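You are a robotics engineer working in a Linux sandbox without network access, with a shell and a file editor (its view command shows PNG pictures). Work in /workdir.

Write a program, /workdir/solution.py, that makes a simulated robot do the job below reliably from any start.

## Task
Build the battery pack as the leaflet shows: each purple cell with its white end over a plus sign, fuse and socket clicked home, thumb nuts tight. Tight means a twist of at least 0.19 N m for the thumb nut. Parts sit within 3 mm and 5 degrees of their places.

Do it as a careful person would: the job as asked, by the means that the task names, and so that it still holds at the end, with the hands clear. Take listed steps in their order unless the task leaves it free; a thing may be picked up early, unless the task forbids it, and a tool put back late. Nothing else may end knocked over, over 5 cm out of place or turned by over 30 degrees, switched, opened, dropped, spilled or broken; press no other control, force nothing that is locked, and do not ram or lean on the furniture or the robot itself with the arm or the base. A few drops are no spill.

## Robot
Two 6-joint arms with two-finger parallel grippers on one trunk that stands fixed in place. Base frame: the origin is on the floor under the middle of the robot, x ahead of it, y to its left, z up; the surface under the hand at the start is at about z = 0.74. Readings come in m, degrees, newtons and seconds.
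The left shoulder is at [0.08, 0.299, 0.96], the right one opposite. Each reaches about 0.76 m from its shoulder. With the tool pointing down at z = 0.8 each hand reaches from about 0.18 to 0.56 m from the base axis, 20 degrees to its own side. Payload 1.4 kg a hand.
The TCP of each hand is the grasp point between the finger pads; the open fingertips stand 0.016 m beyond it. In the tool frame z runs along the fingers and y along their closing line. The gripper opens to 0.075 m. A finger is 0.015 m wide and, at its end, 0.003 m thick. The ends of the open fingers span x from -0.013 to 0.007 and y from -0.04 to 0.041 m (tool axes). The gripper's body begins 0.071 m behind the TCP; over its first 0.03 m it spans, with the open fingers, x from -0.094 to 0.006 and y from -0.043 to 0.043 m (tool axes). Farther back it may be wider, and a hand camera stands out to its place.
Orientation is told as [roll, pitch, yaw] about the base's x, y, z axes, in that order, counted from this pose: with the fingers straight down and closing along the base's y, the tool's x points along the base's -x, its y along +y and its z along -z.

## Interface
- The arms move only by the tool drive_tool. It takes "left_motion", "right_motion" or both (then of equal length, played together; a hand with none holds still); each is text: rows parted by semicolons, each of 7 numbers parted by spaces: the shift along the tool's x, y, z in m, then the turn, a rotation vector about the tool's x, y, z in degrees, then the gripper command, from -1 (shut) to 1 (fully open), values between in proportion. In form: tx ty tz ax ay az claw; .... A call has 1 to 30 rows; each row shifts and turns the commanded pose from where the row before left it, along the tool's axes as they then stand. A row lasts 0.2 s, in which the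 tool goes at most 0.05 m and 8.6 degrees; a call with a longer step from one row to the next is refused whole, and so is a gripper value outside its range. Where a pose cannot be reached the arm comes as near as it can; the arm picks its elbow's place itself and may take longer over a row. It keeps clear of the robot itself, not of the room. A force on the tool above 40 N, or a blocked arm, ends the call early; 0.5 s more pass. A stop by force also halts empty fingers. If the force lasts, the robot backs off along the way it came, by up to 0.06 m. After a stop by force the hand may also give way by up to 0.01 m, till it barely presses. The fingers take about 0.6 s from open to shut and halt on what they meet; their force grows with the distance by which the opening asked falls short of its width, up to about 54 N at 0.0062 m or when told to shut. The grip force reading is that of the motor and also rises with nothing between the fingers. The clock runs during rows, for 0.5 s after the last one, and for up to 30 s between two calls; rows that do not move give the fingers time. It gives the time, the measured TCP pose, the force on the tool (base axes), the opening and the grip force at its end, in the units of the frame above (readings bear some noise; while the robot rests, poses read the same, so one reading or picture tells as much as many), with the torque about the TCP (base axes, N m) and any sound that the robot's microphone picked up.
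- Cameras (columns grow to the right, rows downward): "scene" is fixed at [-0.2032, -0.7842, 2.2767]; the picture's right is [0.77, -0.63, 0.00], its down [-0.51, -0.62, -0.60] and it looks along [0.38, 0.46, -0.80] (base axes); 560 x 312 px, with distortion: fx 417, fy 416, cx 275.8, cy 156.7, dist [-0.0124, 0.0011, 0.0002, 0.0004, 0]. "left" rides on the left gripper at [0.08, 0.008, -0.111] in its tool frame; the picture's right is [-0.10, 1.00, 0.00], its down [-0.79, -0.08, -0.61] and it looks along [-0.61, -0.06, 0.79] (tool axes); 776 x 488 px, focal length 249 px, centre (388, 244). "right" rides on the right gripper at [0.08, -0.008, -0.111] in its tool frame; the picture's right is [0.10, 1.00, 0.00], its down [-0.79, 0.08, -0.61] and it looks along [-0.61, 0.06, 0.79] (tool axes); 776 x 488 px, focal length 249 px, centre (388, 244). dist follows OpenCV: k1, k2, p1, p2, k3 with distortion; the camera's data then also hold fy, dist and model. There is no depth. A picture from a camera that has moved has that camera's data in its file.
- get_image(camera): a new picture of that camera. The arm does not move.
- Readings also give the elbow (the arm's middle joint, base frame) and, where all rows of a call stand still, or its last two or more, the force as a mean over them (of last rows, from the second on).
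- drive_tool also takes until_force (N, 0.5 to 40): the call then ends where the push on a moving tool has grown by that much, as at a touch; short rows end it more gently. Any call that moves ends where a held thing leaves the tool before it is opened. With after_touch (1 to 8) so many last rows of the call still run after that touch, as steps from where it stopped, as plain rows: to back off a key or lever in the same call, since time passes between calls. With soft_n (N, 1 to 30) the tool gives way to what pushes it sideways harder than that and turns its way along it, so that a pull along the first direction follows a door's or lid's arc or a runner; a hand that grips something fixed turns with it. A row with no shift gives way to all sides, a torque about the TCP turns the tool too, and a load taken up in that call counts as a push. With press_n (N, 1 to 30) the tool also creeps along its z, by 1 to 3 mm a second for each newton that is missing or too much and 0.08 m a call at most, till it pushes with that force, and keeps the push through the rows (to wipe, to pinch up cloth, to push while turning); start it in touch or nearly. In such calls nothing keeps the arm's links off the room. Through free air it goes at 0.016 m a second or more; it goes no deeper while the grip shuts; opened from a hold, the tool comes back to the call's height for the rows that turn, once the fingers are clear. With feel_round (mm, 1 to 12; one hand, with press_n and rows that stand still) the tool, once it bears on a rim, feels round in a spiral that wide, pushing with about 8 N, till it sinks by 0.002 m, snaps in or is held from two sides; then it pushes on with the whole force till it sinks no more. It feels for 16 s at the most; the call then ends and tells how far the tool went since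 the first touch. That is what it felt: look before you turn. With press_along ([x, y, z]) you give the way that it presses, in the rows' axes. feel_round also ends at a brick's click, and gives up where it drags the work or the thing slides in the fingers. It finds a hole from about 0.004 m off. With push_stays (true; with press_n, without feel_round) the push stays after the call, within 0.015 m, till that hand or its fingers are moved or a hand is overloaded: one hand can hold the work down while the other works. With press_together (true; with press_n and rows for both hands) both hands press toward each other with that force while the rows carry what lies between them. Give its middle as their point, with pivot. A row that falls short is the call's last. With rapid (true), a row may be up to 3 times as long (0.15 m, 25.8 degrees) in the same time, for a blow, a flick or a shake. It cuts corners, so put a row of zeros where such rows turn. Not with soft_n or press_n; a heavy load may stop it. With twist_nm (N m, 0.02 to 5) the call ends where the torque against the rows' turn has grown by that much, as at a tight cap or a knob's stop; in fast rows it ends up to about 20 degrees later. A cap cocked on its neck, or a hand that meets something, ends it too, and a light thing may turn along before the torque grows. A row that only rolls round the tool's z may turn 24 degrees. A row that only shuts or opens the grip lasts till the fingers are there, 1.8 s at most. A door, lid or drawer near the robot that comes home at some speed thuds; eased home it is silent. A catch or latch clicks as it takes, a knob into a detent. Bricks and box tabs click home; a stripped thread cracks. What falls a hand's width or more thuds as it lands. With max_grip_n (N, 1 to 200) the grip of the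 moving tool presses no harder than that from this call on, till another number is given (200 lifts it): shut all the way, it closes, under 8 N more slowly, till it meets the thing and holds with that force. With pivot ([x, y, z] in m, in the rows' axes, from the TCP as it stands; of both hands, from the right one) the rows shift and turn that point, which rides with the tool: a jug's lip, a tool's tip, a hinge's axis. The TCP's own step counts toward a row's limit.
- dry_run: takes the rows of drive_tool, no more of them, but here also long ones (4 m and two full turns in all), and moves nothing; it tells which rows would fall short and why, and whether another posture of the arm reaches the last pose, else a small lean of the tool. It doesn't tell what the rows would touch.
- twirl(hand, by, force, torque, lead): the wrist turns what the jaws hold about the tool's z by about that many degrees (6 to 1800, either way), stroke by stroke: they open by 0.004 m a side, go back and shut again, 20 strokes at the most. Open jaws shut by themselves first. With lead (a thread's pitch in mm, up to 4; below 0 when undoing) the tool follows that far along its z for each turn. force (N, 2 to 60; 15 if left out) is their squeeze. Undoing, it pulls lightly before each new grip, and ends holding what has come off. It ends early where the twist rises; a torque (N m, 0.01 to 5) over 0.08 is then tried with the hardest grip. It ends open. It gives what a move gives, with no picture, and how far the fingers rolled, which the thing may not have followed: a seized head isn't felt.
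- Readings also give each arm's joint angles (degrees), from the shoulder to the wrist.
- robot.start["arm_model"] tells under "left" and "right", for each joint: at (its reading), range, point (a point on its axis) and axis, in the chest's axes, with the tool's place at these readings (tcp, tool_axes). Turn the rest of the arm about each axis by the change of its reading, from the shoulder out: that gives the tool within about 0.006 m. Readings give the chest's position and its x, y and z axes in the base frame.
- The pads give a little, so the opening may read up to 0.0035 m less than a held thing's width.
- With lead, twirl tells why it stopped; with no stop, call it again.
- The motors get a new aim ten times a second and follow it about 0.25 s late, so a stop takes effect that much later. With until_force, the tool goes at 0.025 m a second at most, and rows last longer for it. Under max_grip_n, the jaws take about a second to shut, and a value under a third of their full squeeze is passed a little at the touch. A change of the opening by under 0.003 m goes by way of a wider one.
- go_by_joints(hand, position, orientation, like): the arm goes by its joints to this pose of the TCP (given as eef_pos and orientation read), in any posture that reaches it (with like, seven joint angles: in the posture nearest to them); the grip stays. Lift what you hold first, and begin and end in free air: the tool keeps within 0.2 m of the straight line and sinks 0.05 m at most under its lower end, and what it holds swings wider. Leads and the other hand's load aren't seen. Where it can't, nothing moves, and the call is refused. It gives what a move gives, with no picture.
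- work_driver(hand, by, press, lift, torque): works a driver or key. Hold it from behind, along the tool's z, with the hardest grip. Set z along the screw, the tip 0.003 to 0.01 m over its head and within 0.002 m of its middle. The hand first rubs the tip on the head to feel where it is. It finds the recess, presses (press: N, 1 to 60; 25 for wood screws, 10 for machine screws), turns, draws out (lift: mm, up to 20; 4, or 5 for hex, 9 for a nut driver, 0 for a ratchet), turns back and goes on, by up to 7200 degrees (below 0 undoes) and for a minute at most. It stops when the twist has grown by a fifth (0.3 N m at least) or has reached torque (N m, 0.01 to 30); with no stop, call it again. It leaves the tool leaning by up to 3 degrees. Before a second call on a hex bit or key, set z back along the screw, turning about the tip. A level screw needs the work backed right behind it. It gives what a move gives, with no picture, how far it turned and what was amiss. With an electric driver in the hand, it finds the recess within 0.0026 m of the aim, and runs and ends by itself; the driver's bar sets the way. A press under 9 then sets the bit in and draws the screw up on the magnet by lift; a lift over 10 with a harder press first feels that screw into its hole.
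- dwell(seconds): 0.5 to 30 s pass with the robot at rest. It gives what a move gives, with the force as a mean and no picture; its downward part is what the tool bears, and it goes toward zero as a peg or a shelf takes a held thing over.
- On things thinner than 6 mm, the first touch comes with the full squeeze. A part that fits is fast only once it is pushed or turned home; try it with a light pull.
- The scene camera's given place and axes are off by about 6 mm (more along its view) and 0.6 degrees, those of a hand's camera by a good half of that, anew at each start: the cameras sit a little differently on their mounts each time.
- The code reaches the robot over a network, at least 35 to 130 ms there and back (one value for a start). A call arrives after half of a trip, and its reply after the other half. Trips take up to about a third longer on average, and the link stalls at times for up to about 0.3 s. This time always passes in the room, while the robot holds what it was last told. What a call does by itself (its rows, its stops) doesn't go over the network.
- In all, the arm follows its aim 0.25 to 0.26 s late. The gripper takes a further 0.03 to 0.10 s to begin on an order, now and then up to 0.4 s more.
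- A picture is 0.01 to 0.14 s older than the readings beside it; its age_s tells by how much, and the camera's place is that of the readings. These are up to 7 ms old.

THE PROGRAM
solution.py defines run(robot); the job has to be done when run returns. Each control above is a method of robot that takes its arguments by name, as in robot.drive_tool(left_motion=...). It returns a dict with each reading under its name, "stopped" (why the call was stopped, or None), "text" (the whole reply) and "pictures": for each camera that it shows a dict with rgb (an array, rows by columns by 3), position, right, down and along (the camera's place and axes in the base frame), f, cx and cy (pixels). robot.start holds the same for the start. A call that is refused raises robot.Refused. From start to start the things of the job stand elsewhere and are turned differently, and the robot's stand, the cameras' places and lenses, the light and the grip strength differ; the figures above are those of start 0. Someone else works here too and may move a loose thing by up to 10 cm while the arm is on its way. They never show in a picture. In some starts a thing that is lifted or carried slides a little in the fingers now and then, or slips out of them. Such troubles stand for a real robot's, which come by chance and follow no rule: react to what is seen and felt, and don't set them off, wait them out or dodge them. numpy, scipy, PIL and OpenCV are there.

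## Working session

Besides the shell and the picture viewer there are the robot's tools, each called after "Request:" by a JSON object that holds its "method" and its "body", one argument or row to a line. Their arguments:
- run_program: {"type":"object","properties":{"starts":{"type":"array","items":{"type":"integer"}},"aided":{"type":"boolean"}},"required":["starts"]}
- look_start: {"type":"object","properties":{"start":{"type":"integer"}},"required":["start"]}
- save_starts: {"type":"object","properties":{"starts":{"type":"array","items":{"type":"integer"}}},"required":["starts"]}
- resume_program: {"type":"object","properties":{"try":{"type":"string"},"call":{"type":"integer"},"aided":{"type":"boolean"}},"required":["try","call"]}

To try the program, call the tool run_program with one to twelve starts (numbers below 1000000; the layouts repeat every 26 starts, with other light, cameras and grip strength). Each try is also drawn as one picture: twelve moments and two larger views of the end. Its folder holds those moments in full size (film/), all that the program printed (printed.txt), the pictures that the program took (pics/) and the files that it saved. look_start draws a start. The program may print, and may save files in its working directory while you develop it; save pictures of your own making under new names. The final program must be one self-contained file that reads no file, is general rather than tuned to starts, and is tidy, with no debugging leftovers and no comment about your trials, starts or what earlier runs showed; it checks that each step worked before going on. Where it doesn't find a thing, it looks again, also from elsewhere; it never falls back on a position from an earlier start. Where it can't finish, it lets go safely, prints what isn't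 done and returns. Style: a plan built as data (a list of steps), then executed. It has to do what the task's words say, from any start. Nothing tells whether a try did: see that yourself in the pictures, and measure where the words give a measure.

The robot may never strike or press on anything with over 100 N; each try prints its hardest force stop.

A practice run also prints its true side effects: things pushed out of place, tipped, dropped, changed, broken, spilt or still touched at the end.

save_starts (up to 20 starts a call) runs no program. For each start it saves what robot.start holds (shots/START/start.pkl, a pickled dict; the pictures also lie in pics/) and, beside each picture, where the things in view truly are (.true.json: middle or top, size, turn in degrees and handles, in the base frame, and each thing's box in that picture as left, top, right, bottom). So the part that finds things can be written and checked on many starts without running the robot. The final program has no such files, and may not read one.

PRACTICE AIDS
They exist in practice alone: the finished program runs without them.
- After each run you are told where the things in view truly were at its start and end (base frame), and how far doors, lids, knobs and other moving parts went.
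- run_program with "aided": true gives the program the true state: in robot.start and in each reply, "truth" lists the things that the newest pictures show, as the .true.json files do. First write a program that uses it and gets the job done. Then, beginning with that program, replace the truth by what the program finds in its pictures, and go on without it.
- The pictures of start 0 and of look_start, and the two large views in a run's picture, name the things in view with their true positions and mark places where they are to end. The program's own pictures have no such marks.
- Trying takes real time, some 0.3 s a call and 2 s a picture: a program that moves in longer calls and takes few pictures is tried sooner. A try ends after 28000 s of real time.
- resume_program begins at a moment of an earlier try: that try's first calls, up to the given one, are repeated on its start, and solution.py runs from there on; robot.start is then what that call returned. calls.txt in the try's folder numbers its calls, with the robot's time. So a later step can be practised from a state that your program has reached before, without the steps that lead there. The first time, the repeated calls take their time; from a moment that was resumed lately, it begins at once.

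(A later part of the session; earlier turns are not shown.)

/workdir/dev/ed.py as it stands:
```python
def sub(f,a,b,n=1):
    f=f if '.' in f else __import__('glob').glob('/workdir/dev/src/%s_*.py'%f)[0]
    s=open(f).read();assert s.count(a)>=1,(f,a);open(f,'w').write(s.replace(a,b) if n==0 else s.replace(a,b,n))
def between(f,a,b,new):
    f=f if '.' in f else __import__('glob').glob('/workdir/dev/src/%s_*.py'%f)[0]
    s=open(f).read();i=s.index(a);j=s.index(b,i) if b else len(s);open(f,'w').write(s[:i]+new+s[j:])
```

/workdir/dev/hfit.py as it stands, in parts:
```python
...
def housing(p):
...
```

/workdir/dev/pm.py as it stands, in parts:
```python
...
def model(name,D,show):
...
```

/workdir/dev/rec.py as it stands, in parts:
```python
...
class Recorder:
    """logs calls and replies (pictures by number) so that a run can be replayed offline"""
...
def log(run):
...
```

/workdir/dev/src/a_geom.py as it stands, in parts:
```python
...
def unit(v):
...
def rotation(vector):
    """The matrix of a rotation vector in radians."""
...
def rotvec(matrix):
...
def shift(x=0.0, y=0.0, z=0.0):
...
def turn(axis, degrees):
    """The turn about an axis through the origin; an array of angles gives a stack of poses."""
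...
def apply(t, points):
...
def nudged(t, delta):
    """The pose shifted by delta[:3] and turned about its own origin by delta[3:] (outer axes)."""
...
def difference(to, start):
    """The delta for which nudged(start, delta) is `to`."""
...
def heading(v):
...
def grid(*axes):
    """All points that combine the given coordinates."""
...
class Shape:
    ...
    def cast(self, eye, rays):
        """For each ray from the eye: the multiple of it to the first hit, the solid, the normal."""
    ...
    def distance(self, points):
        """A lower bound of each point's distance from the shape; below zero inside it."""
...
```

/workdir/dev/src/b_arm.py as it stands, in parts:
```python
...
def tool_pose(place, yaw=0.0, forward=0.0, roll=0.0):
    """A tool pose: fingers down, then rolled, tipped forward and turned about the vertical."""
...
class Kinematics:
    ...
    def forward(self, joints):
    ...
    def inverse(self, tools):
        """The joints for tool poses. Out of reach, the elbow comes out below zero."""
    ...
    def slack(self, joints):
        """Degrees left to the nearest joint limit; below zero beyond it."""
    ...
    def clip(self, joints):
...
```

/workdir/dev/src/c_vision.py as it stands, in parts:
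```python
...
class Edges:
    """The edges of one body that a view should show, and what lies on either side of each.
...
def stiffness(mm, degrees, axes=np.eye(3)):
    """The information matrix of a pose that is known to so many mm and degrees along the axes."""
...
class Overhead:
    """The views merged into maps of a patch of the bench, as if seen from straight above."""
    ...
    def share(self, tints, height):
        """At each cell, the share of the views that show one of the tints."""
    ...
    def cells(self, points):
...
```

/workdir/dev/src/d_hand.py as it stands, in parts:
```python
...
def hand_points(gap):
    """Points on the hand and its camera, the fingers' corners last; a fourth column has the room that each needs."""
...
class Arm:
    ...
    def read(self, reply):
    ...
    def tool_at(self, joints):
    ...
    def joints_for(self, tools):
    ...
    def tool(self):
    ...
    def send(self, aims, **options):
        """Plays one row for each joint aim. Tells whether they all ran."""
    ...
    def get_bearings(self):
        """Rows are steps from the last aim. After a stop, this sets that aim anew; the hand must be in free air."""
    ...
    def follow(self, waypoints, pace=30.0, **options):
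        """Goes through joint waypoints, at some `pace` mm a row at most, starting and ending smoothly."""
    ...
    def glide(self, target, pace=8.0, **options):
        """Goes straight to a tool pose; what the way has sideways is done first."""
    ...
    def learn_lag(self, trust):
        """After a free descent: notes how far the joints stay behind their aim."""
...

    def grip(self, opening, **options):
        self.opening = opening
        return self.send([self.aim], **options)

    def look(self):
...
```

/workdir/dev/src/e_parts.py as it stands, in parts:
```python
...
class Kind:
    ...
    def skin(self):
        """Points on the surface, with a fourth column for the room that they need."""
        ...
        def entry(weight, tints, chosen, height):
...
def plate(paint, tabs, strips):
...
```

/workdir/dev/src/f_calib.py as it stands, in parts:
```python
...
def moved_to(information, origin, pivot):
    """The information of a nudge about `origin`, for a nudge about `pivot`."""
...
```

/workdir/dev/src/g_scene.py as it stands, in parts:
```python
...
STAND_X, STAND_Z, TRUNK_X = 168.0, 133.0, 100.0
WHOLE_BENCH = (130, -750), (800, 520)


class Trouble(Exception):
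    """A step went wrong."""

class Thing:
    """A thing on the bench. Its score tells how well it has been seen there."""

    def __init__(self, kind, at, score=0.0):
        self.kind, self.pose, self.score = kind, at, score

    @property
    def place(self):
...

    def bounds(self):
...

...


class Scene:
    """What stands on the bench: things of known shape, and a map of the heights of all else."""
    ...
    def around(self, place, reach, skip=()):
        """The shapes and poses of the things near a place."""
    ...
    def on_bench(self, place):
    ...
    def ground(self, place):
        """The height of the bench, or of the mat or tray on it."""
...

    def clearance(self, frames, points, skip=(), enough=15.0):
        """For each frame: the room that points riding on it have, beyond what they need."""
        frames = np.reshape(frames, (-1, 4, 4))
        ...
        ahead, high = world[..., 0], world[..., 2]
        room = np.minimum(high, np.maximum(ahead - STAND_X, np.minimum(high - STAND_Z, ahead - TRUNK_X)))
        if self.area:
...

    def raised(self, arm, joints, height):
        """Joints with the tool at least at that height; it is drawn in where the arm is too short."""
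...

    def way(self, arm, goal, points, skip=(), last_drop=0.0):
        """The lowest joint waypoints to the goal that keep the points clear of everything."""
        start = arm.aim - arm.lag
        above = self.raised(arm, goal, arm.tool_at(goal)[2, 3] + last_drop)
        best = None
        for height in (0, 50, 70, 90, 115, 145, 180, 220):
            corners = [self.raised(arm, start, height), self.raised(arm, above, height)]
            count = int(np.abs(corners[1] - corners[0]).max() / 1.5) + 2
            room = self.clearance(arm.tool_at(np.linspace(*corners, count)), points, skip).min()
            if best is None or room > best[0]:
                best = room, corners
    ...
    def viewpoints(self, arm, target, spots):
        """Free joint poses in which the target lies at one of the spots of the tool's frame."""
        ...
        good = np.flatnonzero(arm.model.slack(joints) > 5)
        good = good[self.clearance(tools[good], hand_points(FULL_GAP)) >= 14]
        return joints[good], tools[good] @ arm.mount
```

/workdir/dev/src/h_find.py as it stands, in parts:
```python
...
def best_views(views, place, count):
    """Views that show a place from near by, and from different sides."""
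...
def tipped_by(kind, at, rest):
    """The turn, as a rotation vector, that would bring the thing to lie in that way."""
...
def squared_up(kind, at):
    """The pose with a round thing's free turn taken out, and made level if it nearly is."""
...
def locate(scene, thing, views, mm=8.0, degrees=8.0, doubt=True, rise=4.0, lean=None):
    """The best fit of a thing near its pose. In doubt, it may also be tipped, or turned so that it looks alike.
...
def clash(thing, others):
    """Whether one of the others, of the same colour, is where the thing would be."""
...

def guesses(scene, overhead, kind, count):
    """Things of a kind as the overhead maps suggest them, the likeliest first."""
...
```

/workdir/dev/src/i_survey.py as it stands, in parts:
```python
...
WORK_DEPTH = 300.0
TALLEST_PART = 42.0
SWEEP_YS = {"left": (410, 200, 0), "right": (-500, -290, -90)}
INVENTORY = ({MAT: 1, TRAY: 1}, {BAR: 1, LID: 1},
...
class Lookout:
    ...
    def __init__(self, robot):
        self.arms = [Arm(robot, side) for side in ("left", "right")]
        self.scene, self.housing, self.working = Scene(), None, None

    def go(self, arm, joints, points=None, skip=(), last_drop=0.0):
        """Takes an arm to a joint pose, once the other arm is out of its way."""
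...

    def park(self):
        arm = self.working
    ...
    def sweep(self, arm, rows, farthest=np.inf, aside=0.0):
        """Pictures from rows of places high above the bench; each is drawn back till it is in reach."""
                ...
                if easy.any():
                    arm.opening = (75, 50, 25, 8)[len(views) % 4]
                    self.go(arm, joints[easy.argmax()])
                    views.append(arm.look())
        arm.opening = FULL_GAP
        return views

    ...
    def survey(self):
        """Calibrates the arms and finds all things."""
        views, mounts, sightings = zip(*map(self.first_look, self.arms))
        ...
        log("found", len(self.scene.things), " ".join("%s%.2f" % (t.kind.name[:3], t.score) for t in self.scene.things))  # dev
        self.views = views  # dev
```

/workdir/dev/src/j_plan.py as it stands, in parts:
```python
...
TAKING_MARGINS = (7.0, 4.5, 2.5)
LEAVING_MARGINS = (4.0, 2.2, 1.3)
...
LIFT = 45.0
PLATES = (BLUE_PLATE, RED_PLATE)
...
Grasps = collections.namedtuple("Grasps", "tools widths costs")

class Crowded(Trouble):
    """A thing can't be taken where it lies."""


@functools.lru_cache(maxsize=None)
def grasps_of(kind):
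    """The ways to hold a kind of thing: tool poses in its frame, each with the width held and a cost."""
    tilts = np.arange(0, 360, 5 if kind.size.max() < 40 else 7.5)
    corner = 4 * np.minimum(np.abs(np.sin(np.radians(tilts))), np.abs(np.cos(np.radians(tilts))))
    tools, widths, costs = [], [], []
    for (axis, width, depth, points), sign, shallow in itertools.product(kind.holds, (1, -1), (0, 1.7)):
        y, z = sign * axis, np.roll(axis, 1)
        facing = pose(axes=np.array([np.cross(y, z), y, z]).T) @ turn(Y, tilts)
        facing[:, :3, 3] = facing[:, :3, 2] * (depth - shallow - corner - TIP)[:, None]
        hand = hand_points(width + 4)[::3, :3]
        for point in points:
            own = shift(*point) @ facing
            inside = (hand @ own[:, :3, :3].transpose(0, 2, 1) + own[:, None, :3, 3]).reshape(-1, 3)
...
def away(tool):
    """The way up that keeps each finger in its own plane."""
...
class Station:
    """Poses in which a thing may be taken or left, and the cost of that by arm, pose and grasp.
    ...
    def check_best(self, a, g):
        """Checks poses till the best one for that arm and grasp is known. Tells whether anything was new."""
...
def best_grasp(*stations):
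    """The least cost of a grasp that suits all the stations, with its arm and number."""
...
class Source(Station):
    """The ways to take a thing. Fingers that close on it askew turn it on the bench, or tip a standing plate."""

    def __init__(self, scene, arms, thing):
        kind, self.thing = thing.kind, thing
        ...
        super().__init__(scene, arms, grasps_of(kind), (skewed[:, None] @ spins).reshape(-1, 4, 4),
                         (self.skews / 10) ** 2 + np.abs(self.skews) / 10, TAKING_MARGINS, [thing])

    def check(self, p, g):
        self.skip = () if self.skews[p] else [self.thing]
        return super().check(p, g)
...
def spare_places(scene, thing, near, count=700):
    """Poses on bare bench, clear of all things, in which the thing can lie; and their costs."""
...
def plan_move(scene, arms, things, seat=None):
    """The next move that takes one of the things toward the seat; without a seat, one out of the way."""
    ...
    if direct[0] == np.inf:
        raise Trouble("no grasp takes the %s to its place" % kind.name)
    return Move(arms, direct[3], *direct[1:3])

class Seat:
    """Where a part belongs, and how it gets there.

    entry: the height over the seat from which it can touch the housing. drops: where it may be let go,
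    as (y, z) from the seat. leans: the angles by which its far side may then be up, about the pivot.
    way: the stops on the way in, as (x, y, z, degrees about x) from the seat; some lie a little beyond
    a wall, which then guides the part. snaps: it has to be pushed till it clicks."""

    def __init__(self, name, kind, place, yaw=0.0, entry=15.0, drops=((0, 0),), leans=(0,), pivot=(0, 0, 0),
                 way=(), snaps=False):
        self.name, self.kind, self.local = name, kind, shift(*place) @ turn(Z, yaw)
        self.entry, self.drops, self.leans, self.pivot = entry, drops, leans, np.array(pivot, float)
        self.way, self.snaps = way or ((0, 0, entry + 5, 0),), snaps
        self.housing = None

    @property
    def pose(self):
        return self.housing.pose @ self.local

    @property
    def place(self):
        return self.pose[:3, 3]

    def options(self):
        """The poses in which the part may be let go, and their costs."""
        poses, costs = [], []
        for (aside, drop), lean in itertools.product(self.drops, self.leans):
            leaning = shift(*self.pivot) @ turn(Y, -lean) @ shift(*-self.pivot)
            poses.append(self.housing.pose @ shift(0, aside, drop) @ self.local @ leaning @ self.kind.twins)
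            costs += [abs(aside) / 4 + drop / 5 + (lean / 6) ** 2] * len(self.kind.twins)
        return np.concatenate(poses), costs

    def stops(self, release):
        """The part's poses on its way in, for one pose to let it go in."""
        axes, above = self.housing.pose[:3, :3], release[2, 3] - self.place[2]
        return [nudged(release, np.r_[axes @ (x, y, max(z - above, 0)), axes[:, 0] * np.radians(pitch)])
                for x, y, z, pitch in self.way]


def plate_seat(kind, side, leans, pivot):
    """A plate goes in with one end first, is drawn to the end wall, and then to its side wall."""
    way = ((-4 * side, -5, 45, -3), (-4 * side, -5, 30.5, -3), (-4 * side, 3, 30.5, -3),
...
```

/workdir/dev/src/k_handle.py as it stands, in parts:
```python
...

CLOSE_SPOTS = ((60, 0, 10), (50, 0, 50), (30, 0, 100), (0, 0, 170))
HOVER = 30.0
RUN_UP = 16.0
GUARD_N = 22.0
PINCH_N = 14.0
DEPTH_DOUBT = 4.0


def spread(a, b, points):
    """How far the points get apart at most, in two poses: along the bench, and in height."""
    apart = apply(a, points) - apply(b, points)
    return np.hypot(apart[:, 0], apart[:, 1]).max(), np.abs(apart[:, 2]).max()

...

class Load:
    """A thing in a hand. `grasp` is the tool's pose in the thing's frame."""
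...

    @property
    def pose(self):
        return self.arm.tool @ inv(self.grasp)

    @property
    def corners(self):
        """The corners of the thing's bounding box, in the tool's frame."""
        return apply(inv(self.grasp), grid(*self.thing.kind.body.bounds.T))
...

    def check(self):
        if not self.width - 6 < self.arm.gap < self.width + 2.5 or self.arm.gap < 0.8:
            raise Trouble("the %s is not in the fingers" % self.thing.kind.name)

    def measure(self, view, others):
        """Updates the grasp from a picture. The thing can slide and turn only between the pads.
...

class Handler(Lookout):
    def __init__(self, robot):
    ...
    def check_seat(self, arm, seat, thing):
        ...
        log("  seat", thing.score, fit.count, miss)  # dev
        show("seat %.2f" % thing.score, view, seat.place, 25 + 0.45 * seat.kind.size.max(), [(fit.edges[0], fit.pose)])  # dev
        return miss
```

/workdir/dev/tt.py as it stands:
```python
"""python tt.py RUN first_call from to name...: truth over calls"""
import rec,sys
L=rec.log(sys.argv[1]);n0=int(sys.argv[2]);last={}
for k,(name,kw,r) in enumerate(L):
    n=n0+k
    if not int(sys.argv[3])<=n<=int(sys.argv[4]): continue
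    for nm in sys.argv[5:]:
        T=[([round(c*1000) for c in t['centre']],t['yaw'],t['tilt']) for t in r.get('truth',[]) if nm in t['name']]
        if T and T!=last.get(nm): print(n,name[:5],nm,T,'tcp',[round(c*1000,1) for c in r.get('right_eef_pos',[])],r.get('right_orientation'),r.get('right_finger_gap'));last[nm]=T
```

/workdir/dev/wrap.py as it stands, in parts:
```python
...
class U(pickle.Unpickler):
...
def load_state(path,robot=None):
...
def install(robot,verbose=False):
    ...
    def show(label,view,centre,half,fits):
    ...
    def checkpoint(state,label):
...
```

```bash
cd /workdir/dev; tail -n +3 ../runs/027_start7/log.txt | sed 's/array//; s/  */ /g' | cut -c1-220
```

```text
365 c [ 430.8 -285. 61.9] [ 431.9 -284.5 54.3]
366 yaws 97.30 -92.70
370 start [ 0.5 0.2 -0.1 -0.1 -0.2 0.1] -0.00
371 shut 25.40 11.10 [-0. 0.3 -1. -0. -0.1 0.1] [-2.2 0.1 -0.8] 0.01
372 end 190 190 25.30 [ 0.2 0.3 -1.8 0.3 0.4 1.3] [-2.6 -1.3 1.1] 0.09 (([ 441., -276., 61.]), 156.0, 0) 721.00
374 start [ 3.1 1.5 -1.2 0.6 -0.8 -0.4] -0.04
375 shut 25.20 11.70 [ 0.6 1.3 -1.3 0.6 -0.2 0. ] [-4. 1.7 0.2] -0.01
376 end 190 380 25.20 [-0.5 0.7 -1.2 0.3 0.7 1.4] [-1.8 -0.7 0.3] 0.06 (([ 441., -275., 61.]), -32.0, 0) 737.20
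378 start [ 0.4 0.6 -0.2 0.1 -0.5 -0.3] -0.02
379 shut 24.60 14.80 [-0. 0.7 0.9 0.2 -0.1 0.3] [2.7 0.1 3.1] -0.04
380 end 190 570 24.60 [-0.4 -0.2 -0.3 0.3 0.9 1.6] [-2.6 -0.4 -0.5] 0.07 (([ 441., -276., 60.]), 137.0, 0) 755.00
382 start [ 0.1 0.5 -0. 0. 0. 0. ] -0.06
383 shut 25.10 12.40 [-0.5 0.2 0.7 0. 0.1 0.3] [ 2. -0.4 3.3] -0.02
384 end 190 760 25.00 [-0.1 1.1 -0.6 0.4 1.1 1.6] [-2.3 -0.3 0.7] 0.08 (([ 441., -276., 59.]), -45.0, 0) 771.40
386 start [ 0.2 -0.7 -0. 0. 0. -0.1] -0.06
387 shut 25.10 12.60 [-0.3 -0.5 -0.4 0.1 0.1 0.2] [-3.8 0. 0.4] -0.11
388 end 190 950 25.10 [-0.3 1.2 -0.7 0.4 0.6 1.6] [-2. -0.5 0.6] 0.07 (([ 441., -276., 59.]), 131.0, 0) 787.40
390 start [ 1.4 -0.3 -0.6 0. -0. -0. ] -0.01
391 shut 25.20 12.60 [ 0.1 -0.8 -0.5 0. 0. 0.3] [-1.1 0.5 1.2] -0.08
392 end 190 1140 25.20 [-1.1 1.7 -0.9 0.4 0.8 1.9] [-1.8 -1. 0.6] 0.05 (([ 441., -276., 58.]), -55.0, 0) 803.50
394 start [-0.1 0.4 -0.5 -0.1 0. 0.1] -0.02
395 shut 25.60 11.60 [-0.9 1.3 -1.1 0. 0. 0.7] [-3.2 0.9 -0.2] -0.02
396 end 190 1330 25.60 [-0.8 1.9 -0.6 0.4 0.8 1.4] [-2.6 -0.8 0.3] 0.06 (([ 441., -276., 59.]), 117.0, 0) 819.70
398 start [-1.4 -0.3 0.2 -0.1 -0.1 -0. ] -0.04
399 shut 24.50 15.40 [-0.6 0.6 0.4 0. -0.3 0.5] [ 2.1 -0.8 0. ] 0.00
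400 end 190 1520 24.50 [-1.2 1. -0.3 0.3 1. 1.9] [-1.9 -0.1 0.6] 0.11 (([ 441., -276., 57.]), -72.0, 0) 835.90
402 start [ 1.2 0. 1.4 0. -0. 0.1] -0.03
403 shut 24.90 10.00 [-0.2 -0.2 1.1 0.1 0.2 0.4] [ 2.4 -2. 3.3] -0.01
404 end 190 1710 24.80 [-0.1 -0.5 -0.6 0.1 1. 1.8] [-1.4 0.2 0.2] 0.06 (([ 441., -276., 57.]), 106.0, 0) 852.00
405 ===== eight t 115 cpu 1
406 start [-1. 0.2 -0.7 -0. 0.1 -0.1] -0.01
407 shut 25.00 12.50 [-0.9 0.8 -0. 0. 0.1 0.5] [-1.4 0.8 0.6] -0.10
408 end 190 1900 25.00 [-0.5 0.7 -1.2 0.1 0.8 1.9] [-1.9 0.9 0.6] 0.04 (([ 441., -276., 56.]), -77.0, 0) 868.20
410 start [ 1.2 -0.4 0.2 -0.1 0. 0.2] -0.02
411 shut 25.50 12.90 [-0.5 -0.8 -0.3 0. 0.2 0.5] [0. 0.2 0.7] -0.07
412 end 190 2090 25.40 [-0.4 -0.1 -1.7 0.4 0.6 1.6] [-0.7 0.4 1.2] 0.04 (([ 441., -276., 56.]), 97.0, 0) 884.30
414 start [-0.3 -0.1 -1.1 -0.1 0. -0.2] -0.05
415 shut 25.30 11.60 [-0.5 -0.3 -1.3 0. 0.1 0.4] [-0.7 0.9 1.5] -0.04
416 end 190 2280 25.30 [-1.5 -1.5 -1.1 -0.2 0.9 1.8] [-1.8 -0.7 -0.6] 0.14 (([ 441., -276., 55.]), -28.0, 0) 902.80
418 start [-0.6 -0.1 -0.3 0. 0. 0.1] -0.07
419 shut 25.10 9.60 [-0.7 0.7 -0.2 0.2 -0. 0.8] [-3.1 0.1 -0.7] -0.05
420 TEXT stopped in row 12 (right hand): the torque grew by the amount asked; the commanded pose is now the measured one | ['stopped in row 12 (right hand): the torque grew by the amount asked; the commanded pose is now 
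420 end 60 2340 24.90 [ 0.4 0.5 -0.9 -0.4 -0.8 -0.2] [-1.4 0.4 -1.3] -0.08 (([ 441., -276., 55.]), -33.0, 0) 916.50
420 ===== snug t 174 cpu 1
424 8 1 8.10 [-0.1 2.3 2.2 0.5 -1.1 4. ] [ 2.2 -1.6 3.4] 0.11 (([ 441., -276., 55.]), -33.0, 0)
425 8 2 9.00 [-0. 2.3 1.9 0.6 -1. 4.1] [ 3.8 -0.3 1.4] 0.12 (([ 441., -276., 55.]), -33.0, 0)
426 8 3 9.40 [ 0.6 3.2 1.7 0.6 -0.9 3.7] [ 3.2 -0.9 1. ] 0.15 (([ 441., -276., 55.]), -33.0, 0)
427 8 4 9.10 [ 0.9 3.3 1.3 0.7 -0.9 3.8] [ 1.8 -1.5 2.5] 0.09 (([ 441., -276., 55.]), -33.0, 0)
428 8 5 7.60 [ 1.1 3.2 1.3 0.9 -1.2 3.7] [2.3 0. 0.3] 0.10 (([ 441., -276., 55.]), -33.0, 0)
429 8 6 6.90 [ 0.9 2.8 1.1 0.8 -1.4 3.7] [ 3.6 -0.5 -0.5] 0.08 (([ 441., -276., 55.]), -33.0, 0)
431 15 7 15.60 [ 1.1 2.3 0.8 0.7 -1.4 4.8] [ 2.9 -0.6 0.7] 0.25 (([ 441., -276., 55.]), -34.0, 0)
432 15 8 16.60 [ 1.2 2.7 0.7 0.7 -1.4 4.5] [ 2.2 -1. 0.7] 0.18 (([ 441., -276., 55.]), -34.0, 0)
433 15 9 18.10 [ 1.4 2.5 1. 0.6 -1.1 4.5] [ 3.4 -1. -0.6] 0.16 (([ 441., -276., 55.]), -34.0, 0)
434 15 10 17.20 [ 0.8 2. 0.6 0.5 -1.1 4. ] [ 2.1 -0.1 1.2] 0.11 (([ 441., -276., 55.]), -35.0, 0)
435 15 11 16.70 [ 0.2 1.5 0.5 0.3 -0.8 4. ] [ 2.8 -0.8 0.9] 0.10 (([ 441., -276., 55.]), -35.0, 0)
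436 15 12 15.00 [-0.3 1.1 0.2 0.2 -0.9 4. ] [-1.2 0.1 -1.7] 0.11 (([ 441., -276., 55.]), -35.0, 0)
438 25 13 26.20 [-0.2 1.2 0.2 -0.2 -1.2 5. ] [ 1.8 -1.6 1.7] 0.29 (([ 441., -276., 55.]), -35.0, 0)
439 25 14 26.70 [-0.4 1. 0.2 -0.2 -1. 5.2] [ 1.6 -1.6 1.8] 0.39 (([ 441., -276., 55.]), -39.0, 0)
440 25 15 27.10 [-0.1 0.9 -0.3 -0.2 -0.8 5.4] [ 1. -0.7 2.4] 0.40 (([ 441., -276., 55.]), -42.0, 0)
441 25 16 28.30 [-0.6 0.8 -0.2 -0.4 -0.5 5.3] [ 2.1 -0.5 2.9] 0.37 (([ 441., -276., 55.]), -42.0, 0)
442 25 17 28.90 [ 0.2 0.7 -0.3 -0.2 -0.7 4.9] [ 2.1 -1.6 2.1] 0.33 (([ 441., -276., 55.]), -43.0, 0)
443 25 18 28.60 [ 0. 1. -0.2 -0.3 -0.3 4.5] [-0.2 0.1 1.1] 0.20 (([ 441., -276., 55.]), -43.0, 0)
445 40 19 31.40 [-0. 0.7 -0.4 -0.1 -0.4 4.4] [ 0.7 -0.7 -0.8] 0.20 (([ 441., -276., 55.]), -43.0, 0)
446 40 20 30.30 [ 0. 0.8 -0.6 -0.2 -0.3 4.8] [ 0.4 -0.6 0.8] 0.26 (([ 441., -276., 55.]), -44.0, 0)
447 40 21 30.50 [-0.4 0. -0.4 -0.4 -0.2 5.5] [-0.4 -0.5 -2.2] 0.38 (([ 441., -276., 56.]), -44.0, 0)
448 40 22 31.30 [-1. 0.4 -0.4 -0.5 -0. 5.9] [-0.1 -0.2 -1.2] 0.43 (([ 441., -276., 55.]), -45.0, 0)
449 40 23 32.90 [-1.6 1.1 -0.1 -0.3 0.3 5.6] [-1.2 0. 0.1] 0.40 (([ 441., -276., 55.]), -46.0, 0)
450 40 24 33.00 [-1.8 0.8 -0.1 -0.2 0.5 5.1] [-1.1 -0.7 -1.2] 0.36 (([ 441., -276., 55.]), -46.0, 0)
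452 200 25 54.30 [-2.1 1.6 -0.1 -0.3 0.6 6.4] [ 0.5 -2.2 -2. ] 0.61 (([ 441., -276., 55.]), -49.0, 0)
453 200 26 54.00 [-2.3 1.5 -0.4 -0.1 0.7 6.2] [-1.3 -1.6 -0.8] 0.58 (([ 441., -276., 55.]), -52.0, 0)
454 200 27 52.00 [-2.9 2. -0. 0.2 0.7 5.4] [-1.7 -0.1 -2.3] 0.41 (([ 441., -276., 56.]), -52.0, 0)
455 200 28 50.60 [-2.1 2. -0.5 0.3 0.5 5. ] [-1.9 -1.4 0.4] 0.37 (([ 441., -276., 55.]), -53.0, 0)
456 200 29 51.30 [-2.6 2.5 0.1 0.2 0.8 6.3] [0.9 0. 0.5] 0.59 (([ 441., -276., 55.]), -53.0, 0)
457 200 30 51.50 [-2.5 2.1 0.5 0.4 1.1 6.7] [ 1.5 -0.8 0.5] 0.74 (([ 441., -276., 56.]), -57.0, 0)
459 ===== end t 247 cpu 1
```

```bash
cd /workdir/runs; for d in 016_* 017_* 018_*; do echo $d $(stat -c '%w' $d/log.txt | cut -c12-19) $(stat -c '%y' $d/log.txt | cut -c12-19) $(tail -1 $d/calls.txt) $(grep ===== $d/log.txt | tail -1); done; du -sh /workdir/runs; df -h /workdir | tail -1
```

```text
016_start0 18:24:08 18:27:50 86 138.6 s get_image 86 ===== survey t 221 cpu 103
016_start1 18:24:08 18:27:00 86 143.7 s get_image 86 ===== survey t 172 cpu 60
016_start2 18:24:10 18:24:10 49 76.1 s get_image
016_start3 18:24:09 18:27:16 86 149.1 s get_image 86 ===== survey t 186 cpu 63
017_start0 18:33:32 18:35:50 86 131.3 s get_image 86 ===== survey t 138 cpu 45
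017_start2 18:33:33 18:33:33 12 14.7 s get_image
017_start3 18:33:32 18:34:33 68 111.5 s drive_tool
017_start4 18:33:49 18:35:58 86 139.1 s get_image 86 ===== survey t 128 cpu 33
017_start6 18:33:32 18:34:43 61 87.1 s get_image
017_start7 18:33:49 18:35:58 86 132.7 s get_image 86 ===== survey t 129 cpu 35
018_start1 18:54:30 18:58:33 166 327.1 s get_image 166 ===== end t 243 cpu 67
018_start7 18:54:31 19:03:20 428 763.3 s drive_tool 428 ===== end t 528 cpu 75
1.1G	/workdir/runs
/dev/vda        252G  2.6G   79G   4% /
```

```bash
cd /workdir/dev; export OMP_NUM_THREADS=1 OPENBLAS_NUM_THREADS=1; awk '$1>=150 && $1<=209' ../runs/023_start7/log.txt | sed 's/  */ /g' | cut -c1-170; python tt.py 023_start7 86 183 203 board socket | cut -c1-200
```

```text
150 housing 0.61 281 1 err [-1.7 1.9 0.8 -0.2 -0.3 0.2]
150 seat 0.55 23 [ 0. -0. 0.1 -3.4 -0.2 0.2]
150 truth [([0.446, -0.207, 0.767], 90.0, 0)]
150 ===== socket t 107 cpu 22
156 inspect socket 0.77 -> 0.75 [ -0.6 1.3 -0.3 96.1 -149. 4.5]
156 plan first 0.79 last 0.24 direct 5.95
156 relay 5.63 then right 0.15
156 move socket [ 596. -623. 16.] right w 16.00 open 30.00 skew 0 cost 0.79 joints [-26. 69. 37. 34. 19. 23.] [ 555. -430. 16.]
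159 hover 0.73 114 [-0.4 -0.3 -0.3 0. 0. -0.5]
161 settle 1.18 2.37
162 down [ 0.4 -0.1 0. 0.2 -0.2 -0.3] [-2.4 1. 0.7]
163 gap 15.00 of 16.00
167 held 0.37 0.75 66 [-3.9 0.1 1.3 -0. 0.5 0.1] [-3. 0.2 4.7 -0.3 25.9 0.1] gap 15.00
168 TEXT stopped in row 18 (right hand): the force on the tool changed by as much as was asked; the commanded pose now lies on the row's line, as far along as the tool go
178 inspect socket 0.80 -> 0.14 [-10.3 9.3 -4.8 3. 12.6 4.2]
178 plan first 0.00 last 0.24 direct 0.37
178 move socket [ 555. -430. 16.] right w 22.20 open 36.20 skew 0 cost 0.06 joints [-10. 69. 29. 78. -5. -76.] direct
181 hover 0.08 135 [ 0.1 1.6 -0. 0. 0. -0.2]
181 TROUBLE the socket is not where it was
187 inspect socket 0.00 -> 0.41 [ -14.4 11.6 -4.2 -72.7 -150.9 4.7]
187 plan first 0.04 last 0.24 direct inf
187 relay 23.74 then right 5.15
187 move socket [ 541. -418. 15.] right w 22.20 open 36.20 skew 0 cost 5.57 joints [-29. 83. 18. 91. -36. 83.] [ 550. -285. 8.]
190 hover 0.12 85 [ 3. 8.3 0.1 -0. 0. -6.3]
190 TROUBLE the socket is not where it was
196 inspect socket 0.00 -> 0.18 [ 1.1 8.4 -4.5 -70.5 -163.1 1.5]
196 plan first 0.04 last 0.24 direct inf
196 relay 20.64 then right 5.15
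196 move socket [ 541. -418. 18.] right w 22.20 open 31.20 skew 0 cost 3.53 joints [-29. 82. 19. 91. -36. 83.] [ 550. -285. 8.]
200 hover 0.17 81 [ 6.3 4.7 -0. 0. 0.1 -8.1]
200 TROUBLE the socket is not where it was
206 inspect socket 0.00 -> 0.19 [ 1.2 4.9 -6.5 -6. 0.2 -0.1]
206 plan first 0.04 last 0.24 direct inf
206 relay 19.91 then right 3.57
206 move socket [ 541. -418. 18.] right w 22.20 open 36.20 skew -12 cost 6.13 joints [-27. 63. 50. 63. -53. -75.] [ 335. -510. 8.]
209 hover 0.15 109 [-2.2 6.9 -0.9 -0. -0.1 0.4]
209 TROUBLE the socket is not where it was
209 ===== board t 203 cpu 42
183 get_i board [([575, -526, 750], 125.0, 0)] tcp [] None None
183 get_i socket [([549, -405, 754], -1.0, 78)] tcp [] None None
189 drive socket [([559, -393, 750], 54.0, 91)] tcp [552.0, -419.7, 779.1] [-9.8, 38.4, -119.2] 0.0361
190 get_i socket [([558, -393, 751], 54.0, 91)] tcp [] None None
191 drive board [([591, -531, 750], 122.0, 0)] tcp [580.8, -455.0, 780.1] [-0.1, -16.0, -52.4] 0.0747
191 drive socket [([557, -395, 748], 55.0, 90)] tcp [580.8, -455.0, 780.1] [-0.1, -16.0, -52.4] 0.0747
201 drive board [([594, -532, 750], 122.0, 0)] tcp [542.7, -453.2, 785.4] [-3.4, -11.5, -71.8] 0.0745
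```

```bash
cd /workdir/dev; export OMP_NUM_THREADS=1 OPENBLAS_NUM_THREADS=1; cat > y6.py <<'E'
from wrap import *
from k_handle import *
import rec
w=load_state('/workdir/runs/023_start7/ck_150_socket.pkl');L=rec.log('023_start7');arm=w.arms[1]
b=[t for t in w.scene.things if t.kind is BOARD][0];print(b.place,heading(b.pose[:3,0]),b.bounds())
arm.read(L[189-86][2]);print(arm.joints,arm.tool[:3,3])
T=arm.model.forward(arm.joints)
for row in L[191-86][1]['right_motion'].split(';'):
    v=np.array(row.split(),float);T=T@pose(v[:3]*1000,rotation(np.radians(v[3:6])));J=arm.model.inverse(T);t=arm.tool_at(J)
    P=apply(t,hand_points(75.)[:,:3]);d=b.distance(P);print(J,t[:3,3],round(P[:,2].min()),round(d.min()),hand_points(75.)[d.argmin(),:3])
arm.read(L[191-86][2]);print(arm.joints,arm.tool[:3,3],L[191-86][2]['clock']-L[190-86][2]['clock'],L[191-86][2]['right_joint angles'],L[189-86][2]['right_joint angles'])
E
python y6.py
```

```text
[ 561.2 -538.    10.8] -146.4211796718678 (array([ 527.4, -575.4,    0. ]), array([ 595.1, -500.6,   21.3]))
[-29.3  83.9  14.2  94.4 -37.7  82.2] [ 542.9 -427.2   38.1]
[-29.3  83.   15.1  94.4 -37.7  82.2] [ 542.3 -427.2   42.7] 20 3 [-78.   66.5 -54. ]
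[-29.4  80.1  18.   94.6 -37.7  82.1] [ 540.2 -426.9   56.3] 33 17 [-78.   66.5 -54. ]
[-29.2  77.2  20.4  94.5 -36.7  81. ] [ 537.7 -426.1   69. ] 46 28 [-95.  43. -58.]
[-28.3  76.5  20.4  93.  -33.2  77.5] [ 537.8 -425.2   65.4] 45 34 [-95.  43. -58.]
[-27.3  75.9  20.4  91.5 -29.7  73.9] [ 538.2 -425.2   62.2] 44 38 [-37.8  40.5 -19.7]
[-26.3  75.3  20.4  90.  -26.2  70.4] [ 539.  -426.    59.3] 43 40 [-32.5  40.2 -13.9]
[-25.3  74.6  20.4  88.5 -22.6  66.8] [ 540.3 -427.7   56.9] 39 40 [-32.5  38.7 -13.9]
[-24.3  74.   20.4  87.  -19.   63.1] [ 542.  -430.1   55.2] 35 43 [-32.5  38.7 -13.9]
[-23.3  73.3  20.3  85.5 -15.4  59.4] [ 544.3 -433.3   54.1] 34 47 [-32.5  38.7 -13.9]
[-22.3  72.7  20.3  83.9 -11.7  55.7] [ 547.  -437.1   53.9] 33 51 [-48.4 -41.3 -31.3]
[-21.3  72.   20.3  82.4  -7.9  51.9] [ 550.3 -441.5   54.6] 34 48 [-19.5 -37.7   0.4]
[-20.2  71.4  20.2  80.8  -4.1  48. ] [ 554.2 -446.5   56.4] 36 44 [-13.5 -37.6   7. ]
[-19.1  70.7  20.2  79.2  -0.2  44.1] [ 558.5 -451.9   59.5] 40 40 [ -6.3 -39.1  15. ]
[-18.   70.   20.2  77.6   3.7  40.1] [ 563.3 -457.5   63.9] 45 41 [-15.3 -37.6   5. ]
[-16.9  69.3  20.1  75.9   7.8  35.9] [ 568.6 -463.3   69.8] 52 36 [ -6.3 -39.1  15. ]
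[-16.5  69.7  21.6  73.2   9.2  34.5] [ 571.5 -465.5   60.4] 43 30 [ -8.1 -39.1  13. ]
[-16.5  70.4  23.3  70.8   9.2  34.6] [ 572.2 -465.5   46.6] 30 26 [-15.3 -39.1   5. ]
[-16.5  70.6  23.9  70.    9.2  34.6] [ 572.3 -465.5   42. ] 25 23 [  5.7 -40.2  16. ]Traceback (most recent call last):
  File "/workdir/dev/y6.py", line 11, in <module>
    arm.read(L[191-86][2]);print(arm.joints,arm.tool[:3,3],L[191-86][2]['clock']-L[190-86][2]['clock'],L[191-86][2]['right_joint angles'],L[189-86][2]['right_joint angles'])
                                                                                 ~~~~~~~~~~~~^^^^^^^^^
KeyError: 'clock'
```

```bash
cd /workdir/dev; export OMP_NUM_THREADS=1 OPENBLAS_NUM_THREADS=1; cp -r src src_v1; python - <<'E'
from ed import *
# ---- hand
sub('d','''    def grip(self, opening, **options):''','''    def feel(self, force, reach):
        """Presses down and feels round till what the hand holds sinks in."""
        down = -self.tool[2, :3]
        self.send([self.aim], press_n=force, feel_round=reach, press_along=down.tolist())
        self.aim, self.astray = self.joints, True

    def grip(self, opening, **options):''')
# ---- scene
sub('g','''    """A thing on the bench. Its score tells how well it has been seen there."""

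    def __init__(self, kind, at, score=0.0):
        self.kind, self.pose, self.score = kind, at, score
''','''    """A thing on the bench. Its score tells how well it has been seen there; `sure`, that it needs no closer look."""

    def __init__(self, kind, at):
        self.kind, self.pose, self.score, self.sure, self.failures = kind, at, 0.0, False, 0
''')
sub('g','WHOLE_BENCH = (130, -750), (800, 520)\n','WHOLE_BENCH = (130, -750), (800, 520)\nTALLEST_PART = 42.0\n')
sub('i','TALLEST_PART = 42.0\n','')
sub('g','''skip=(), enough=15.0):
        """For each frame: the room that points riding on it have, beyond what they need."""''','''skip=(), enough=15.0, floor=0.0):
        """For each frame: the room that points riding on it have, beyond what they need."""''')
sub('g','room = np.minimum(high, np.maximum(','room = np.minimum(high - floor, np.maximum(')
sub('g','''    def way(self, arm, goal, points, skip=(), last_drop=0.0):
        """The lowest joint waypoints to the goal that keep the points clear of everything."""
        start = arm.aim - arm.lag
        above = self.raised(arm, goal, arm.tool_at(goal)[2, 3] + last_drop)
        best = None
        for height in (0, 50, 70, 90, 115, 145, 180, 220):
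            corners = [self.raised(arm, start, height), self.raised(arm, above, height)]
            count = int(np.abs(corners[1] - corners[0]).max() / 1.5) + 2
            room = self.clearance(arm.tool_at(np.linspace(*corners, count)), points, skip).min()
''','''    def way(self, arm, goal, points, skip=()):
        """The lowest joint waypoints to the goal that keep the points clear of all things, also of unseen parts."""
        start = arm.aim - arm.lag
        best = None
        for height in (0, 55, 70, 85, 100, 120, 145, 180, 220):
            corners = [self.raised(arm, start, height), self.raised(arm, goal, height)]
            count = int(np.abs(corners[1] - corners[0]).max() / 1.5) + 2
            room = self.clearance(arm.tool_at(np.linspace(*corners, count)), points, skip, floor=TALLEST_PART - 12).min()
''')
sub('g','hand_points(FULL_GAP)) >= 14]','hand_points(FULL_GAP), floor=TALLEST_PART - 18) >= 14]')
# ---- survey
between('i','    def go(self','    def park','''    def go(self, arm, joints, opening=FULL_GAP, points=None, skip=()):
        """Takes an arm to a joint pose, once the other arm is out of its way. The points are those that need room."""
        if self.working not in (None, arm):
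            self.park()
        self.working = arm
        points = hand_points(opening) if points is None else points
        if arm.astray:
            arm.get_bearings()
        if opening > arm.opening + 5 and self.scene.clearance(arm.tool, points, skip)[0] < 8:
            arm.follow(self.scene.raised(arm, arm.aim - arm.lag, arm.tool[2, 3] + 40))
        arm.opening = opening
        if not arm.follow(self.scene.way(arm, joints, points, skip), 36):
            raise Trouble("the %s arm was stopped on its way: %s" % (arm.side, arm.stopped))

''')
sub('i','''                    arm.opening = (75, 50, 25, 8)[len(views) % 4]
                    self.go(arm, joints[easy.argmax()])
                    views.append(arm.look())
        arm.opening = FULL_GAP
''','''                    self.go(arm, joints[easy.argmax()], (75, 50, 25, 8)[len(views) % 4], hand_points(FULL_GAP))
                    views.append(arm.look())
''')
sub('i',"self.scene, self.housing, self.working = Scene(), None, None","self.scene, self.housing, self.working, self.area = Scene(), None, None, None")
sub('i','''        """Calibrates the arms and finds all things."""''','''        """Calibrates the arms and finds all things. Gives the side of the plus sign in each of the cells' places."""''')
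sub('i','''        self.views = views  # dev''','''        self.views = views  # dev
        dark = overhead.share((BLACK, DARK), 12)
        marks = apply(self.housing.pose, grid((22, 26, -22, -26), CELL_YS, 0)).reshape(2, 2, -1, 3)
        log("marks", dark[overhead.cells(marks)].mean(1).round(2).tolist())  # dev
        return np.where(np.subtract(*dark[overhead.cells(marks)].mean(1)) > 0, 1, -1)''')
# ---- find
between('h','def guesses(',None,'''def guesses(scene, overhead, kind, count, levels=(0,)):
    """Things of a kind as the overhead maps suggest them, the likeliest first.

    Levels above zero are heights on the housing at which a thing may have come to lie."""
    small, rated = kind.size.max() < 100, []
    for (k, rest), level in itertools.product(enumerate(kind.rests), levels):
        pattern = [(weight, tints, height + level, points) for weight, tints, height, points in kind.pattern(rest)]
        for match, at in overhead.search(pattern, np.arange(0, 360, 8 if small else 3), count + (15 if small else 80), 16):
            under = [thing.kind for thing in scene.things
                     if thing.kind in (MAT, TRAY, CASE) and thing.distance(at[None, :3, 3] + 3 * Z)[0] < 6]
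            if match > 0.3 and scene.on_bench(at[:3, 3]) and (not level or CASE in under):
                mistakable = kind.tint in (BLACK, DARK) and bool(under)
                rated.append((match - 0.25 * (k > 0) - 0.3 * mistakable,
                              shift(z=level or scene.ground(at[:3, 3])) @ at @ rest))
    return [Thing(kind, at) for _, at in sorted(rated, key=lambda entry: -entry[0])]


def plain_score(kind):
    """The score from which a thing is plainly there."""
    return 0.7 if kind.size.max() < 100 else 0.55


def rate(scene, views, things, count):
    """Fits guessed things to the views, till `count` of them are plainly there. Gives those that it has fitted."""
    scored, plain = [], []
    for thing in things:
        best = best_views(views, thing.place, 5)
        if best and not clash(thing, scene.things + plain):
            fit = locate(scene, thing, best)
            thing.pose, thing.score = fit.pose, fit.score
            scored.append(thing)
            note("  ", thing.kind.name, fit.share, fit.agreement, fit.score, fit.count, fit.pose[:3, 3].round())  # dev
            if fit.score > plain_score(thing.kind) and not clash(thing, plain):
                plain.append(thing)
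            if len(plain) == count or len(scored) == 2 * count + 5:
                break
    return scored


def find(scene, overhead, wanted):
    """Adds to the scene what it lacks and the overhead maps show; `wanted` tells how many there are of each kind."""
    def lacking(kind):
        return wanted[kind] - sum(thing.kind is kind for thing in scene.things)

    scored = [thing for kind in filter(lacking, wanted)
              for thing in rate(scene, overhead.views, guesses(scene, overhead, kind, wanted[kind]), lacking(kind))]
    for thing in sorted(scored, key=lambda thing: -thing.score):
        if thing.score > 0.38 and lacking(thing.kind) and not clash(thing, scene.things):
            thing.sure = thing.score > 0.75 and thing.kind not in (FUSE, SOCKET, BOARD)
            scene.things.append(thing)
''')
# ---- plan
sub('j','''(self.skews / 10) ** 2 + np.abs(self.skews) / 10, TAKING_MARGINS, [thing])
''','''(self.skews / 10) ** 2 + np.abs(self.skews) / 10, TAKING_MARGINS, [thing])
        self.costs += 1.5 * thing.failures * np.random.default_rng(thing.failures).random(len(self.grasps.costs))
        self.least = self.costs.min(1)
''')
sub('j','''Fingers that close on it askew turn it on the bench, or tip a standing plate."""''','''Fingers that close on it askew turn it on the bench, or tip a standing plate.

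    After each failure with the thing, other grasps are favoured."""''')
between('j','class Seat:',None,'''class Seat:
    """Where a part belongs, and how it gets there.

    entry: the height over the seat from which it can touch the housing. drops: where it may be let go,
    as (y, z) from the seat. leans: the angles by which its far side may then be up, about the pivot.
    way: the stops on the way in, as (x, y, z, degrees about x) from the seat; some lie a little beyond
    a wall, which then guides the part. push: the force with which it is felt in; without one it is lowered.
    snaps: it has to click home. thread: how far it is then screwed down."""

    def __init__(self, housing, name, kind, place, yaw=0.0, entry=15.0, drops=((0, 0),), leans=(0,), pivot=(0, 0, 0),
                 way=(), push=0.0, snaps=False, thread=0.0):
        self.name, self.kind, self.pose = name, kind, housing @ shift(*place) @ turn(Z, yaw)
        self.place, self.axes = self.pose[:3, 3], housing[:3, :3]
        self.entry, self.drops, self.leans, self.pivot = entry, drops, leans, np.array(pivot, float)
        self.way, self.push, self.snaps, self.thread = way or ((0, 0, entry + 5, 0),), push, snaps, thread

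    def options(self):
        """The poses in which the part may be let go, and their costs."""
        poses, costs = [], []
        for (aside, drop), lean in itertools.product(self.drops, self.leans):
            leaning = shift(*self.pivot) @ turn(Y, -lean) @ shift(*-self.pivot)
            poses.append(shift(*self.axes @ (0, aside, drop)) @ self.pose @ leaning @ self.kind.twins)
            costs += [abs(aside) / 4 + drop / 5 + (lean / 6) ** 2] * len(self.kind.twins)
        return np.concatenate(poses), costs

    def stops(self, release):
        """The part's poses on its way in, for one pose to let it go in."""
        above = release[2, 3] - self.place[2]
        return [nudged(release, np.r_[self.axes @ (x, y, max(z - above, 0)), self.axes[:, 0] * np.radians(pitch)])
                for x, y, z, pitch in self.way]

    def home(self, at):
        """The seat's pose that is most like a pose of the part."""
        options = self.pose @ self.kind.twins
        return same_way_round(self.kind, options[np.linalg.norm(rotvec(options @ inv(at)), axis=1).argmin()], at)

    def miss(self, at):
        """How far a pose of the part is from the seat at most: along the bench, and in height."""
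        return spread(at, self.home(at), self.kind.body.corners)
''')
sub('j','''class Crowded(Trouble):
    """A thing can't be taken where it lies."""
''','''class Crowded(Trouble):
    """A thing can't be taken where it lies."""


def spread(a, b, points):
    """How far the points get apart at most, in two poses: along the bench, and in height."""
    apart = apply(a, points) - apply(b, points)
    return np.hypot(apart[:, 0], apart[:, 1]).max(), np.abs(apart[:, 2]).max()


def same_way_round(kind, at, like):
    """The pose, with a round thing turned about its axis to be most like the other pose."""
    if kind.spin is None:
        return at
    options = at @ turn(kind.spin, np.arange(0, 360, 0.5))
    return options[(options * like)[:, :3, :3].sum((1, 2)).argmax()]
''')
between('k','def spread(','class Load:','')
between('k','class Handler(',None,'''class Searcher(Lookout):
    """Looks closely at things, and for those that aren't where they were."""

    def __init__(self, robot):
        super().__init__(robot)
        self.load, self.searches = None, 0

    def sight_housing(self, arm):
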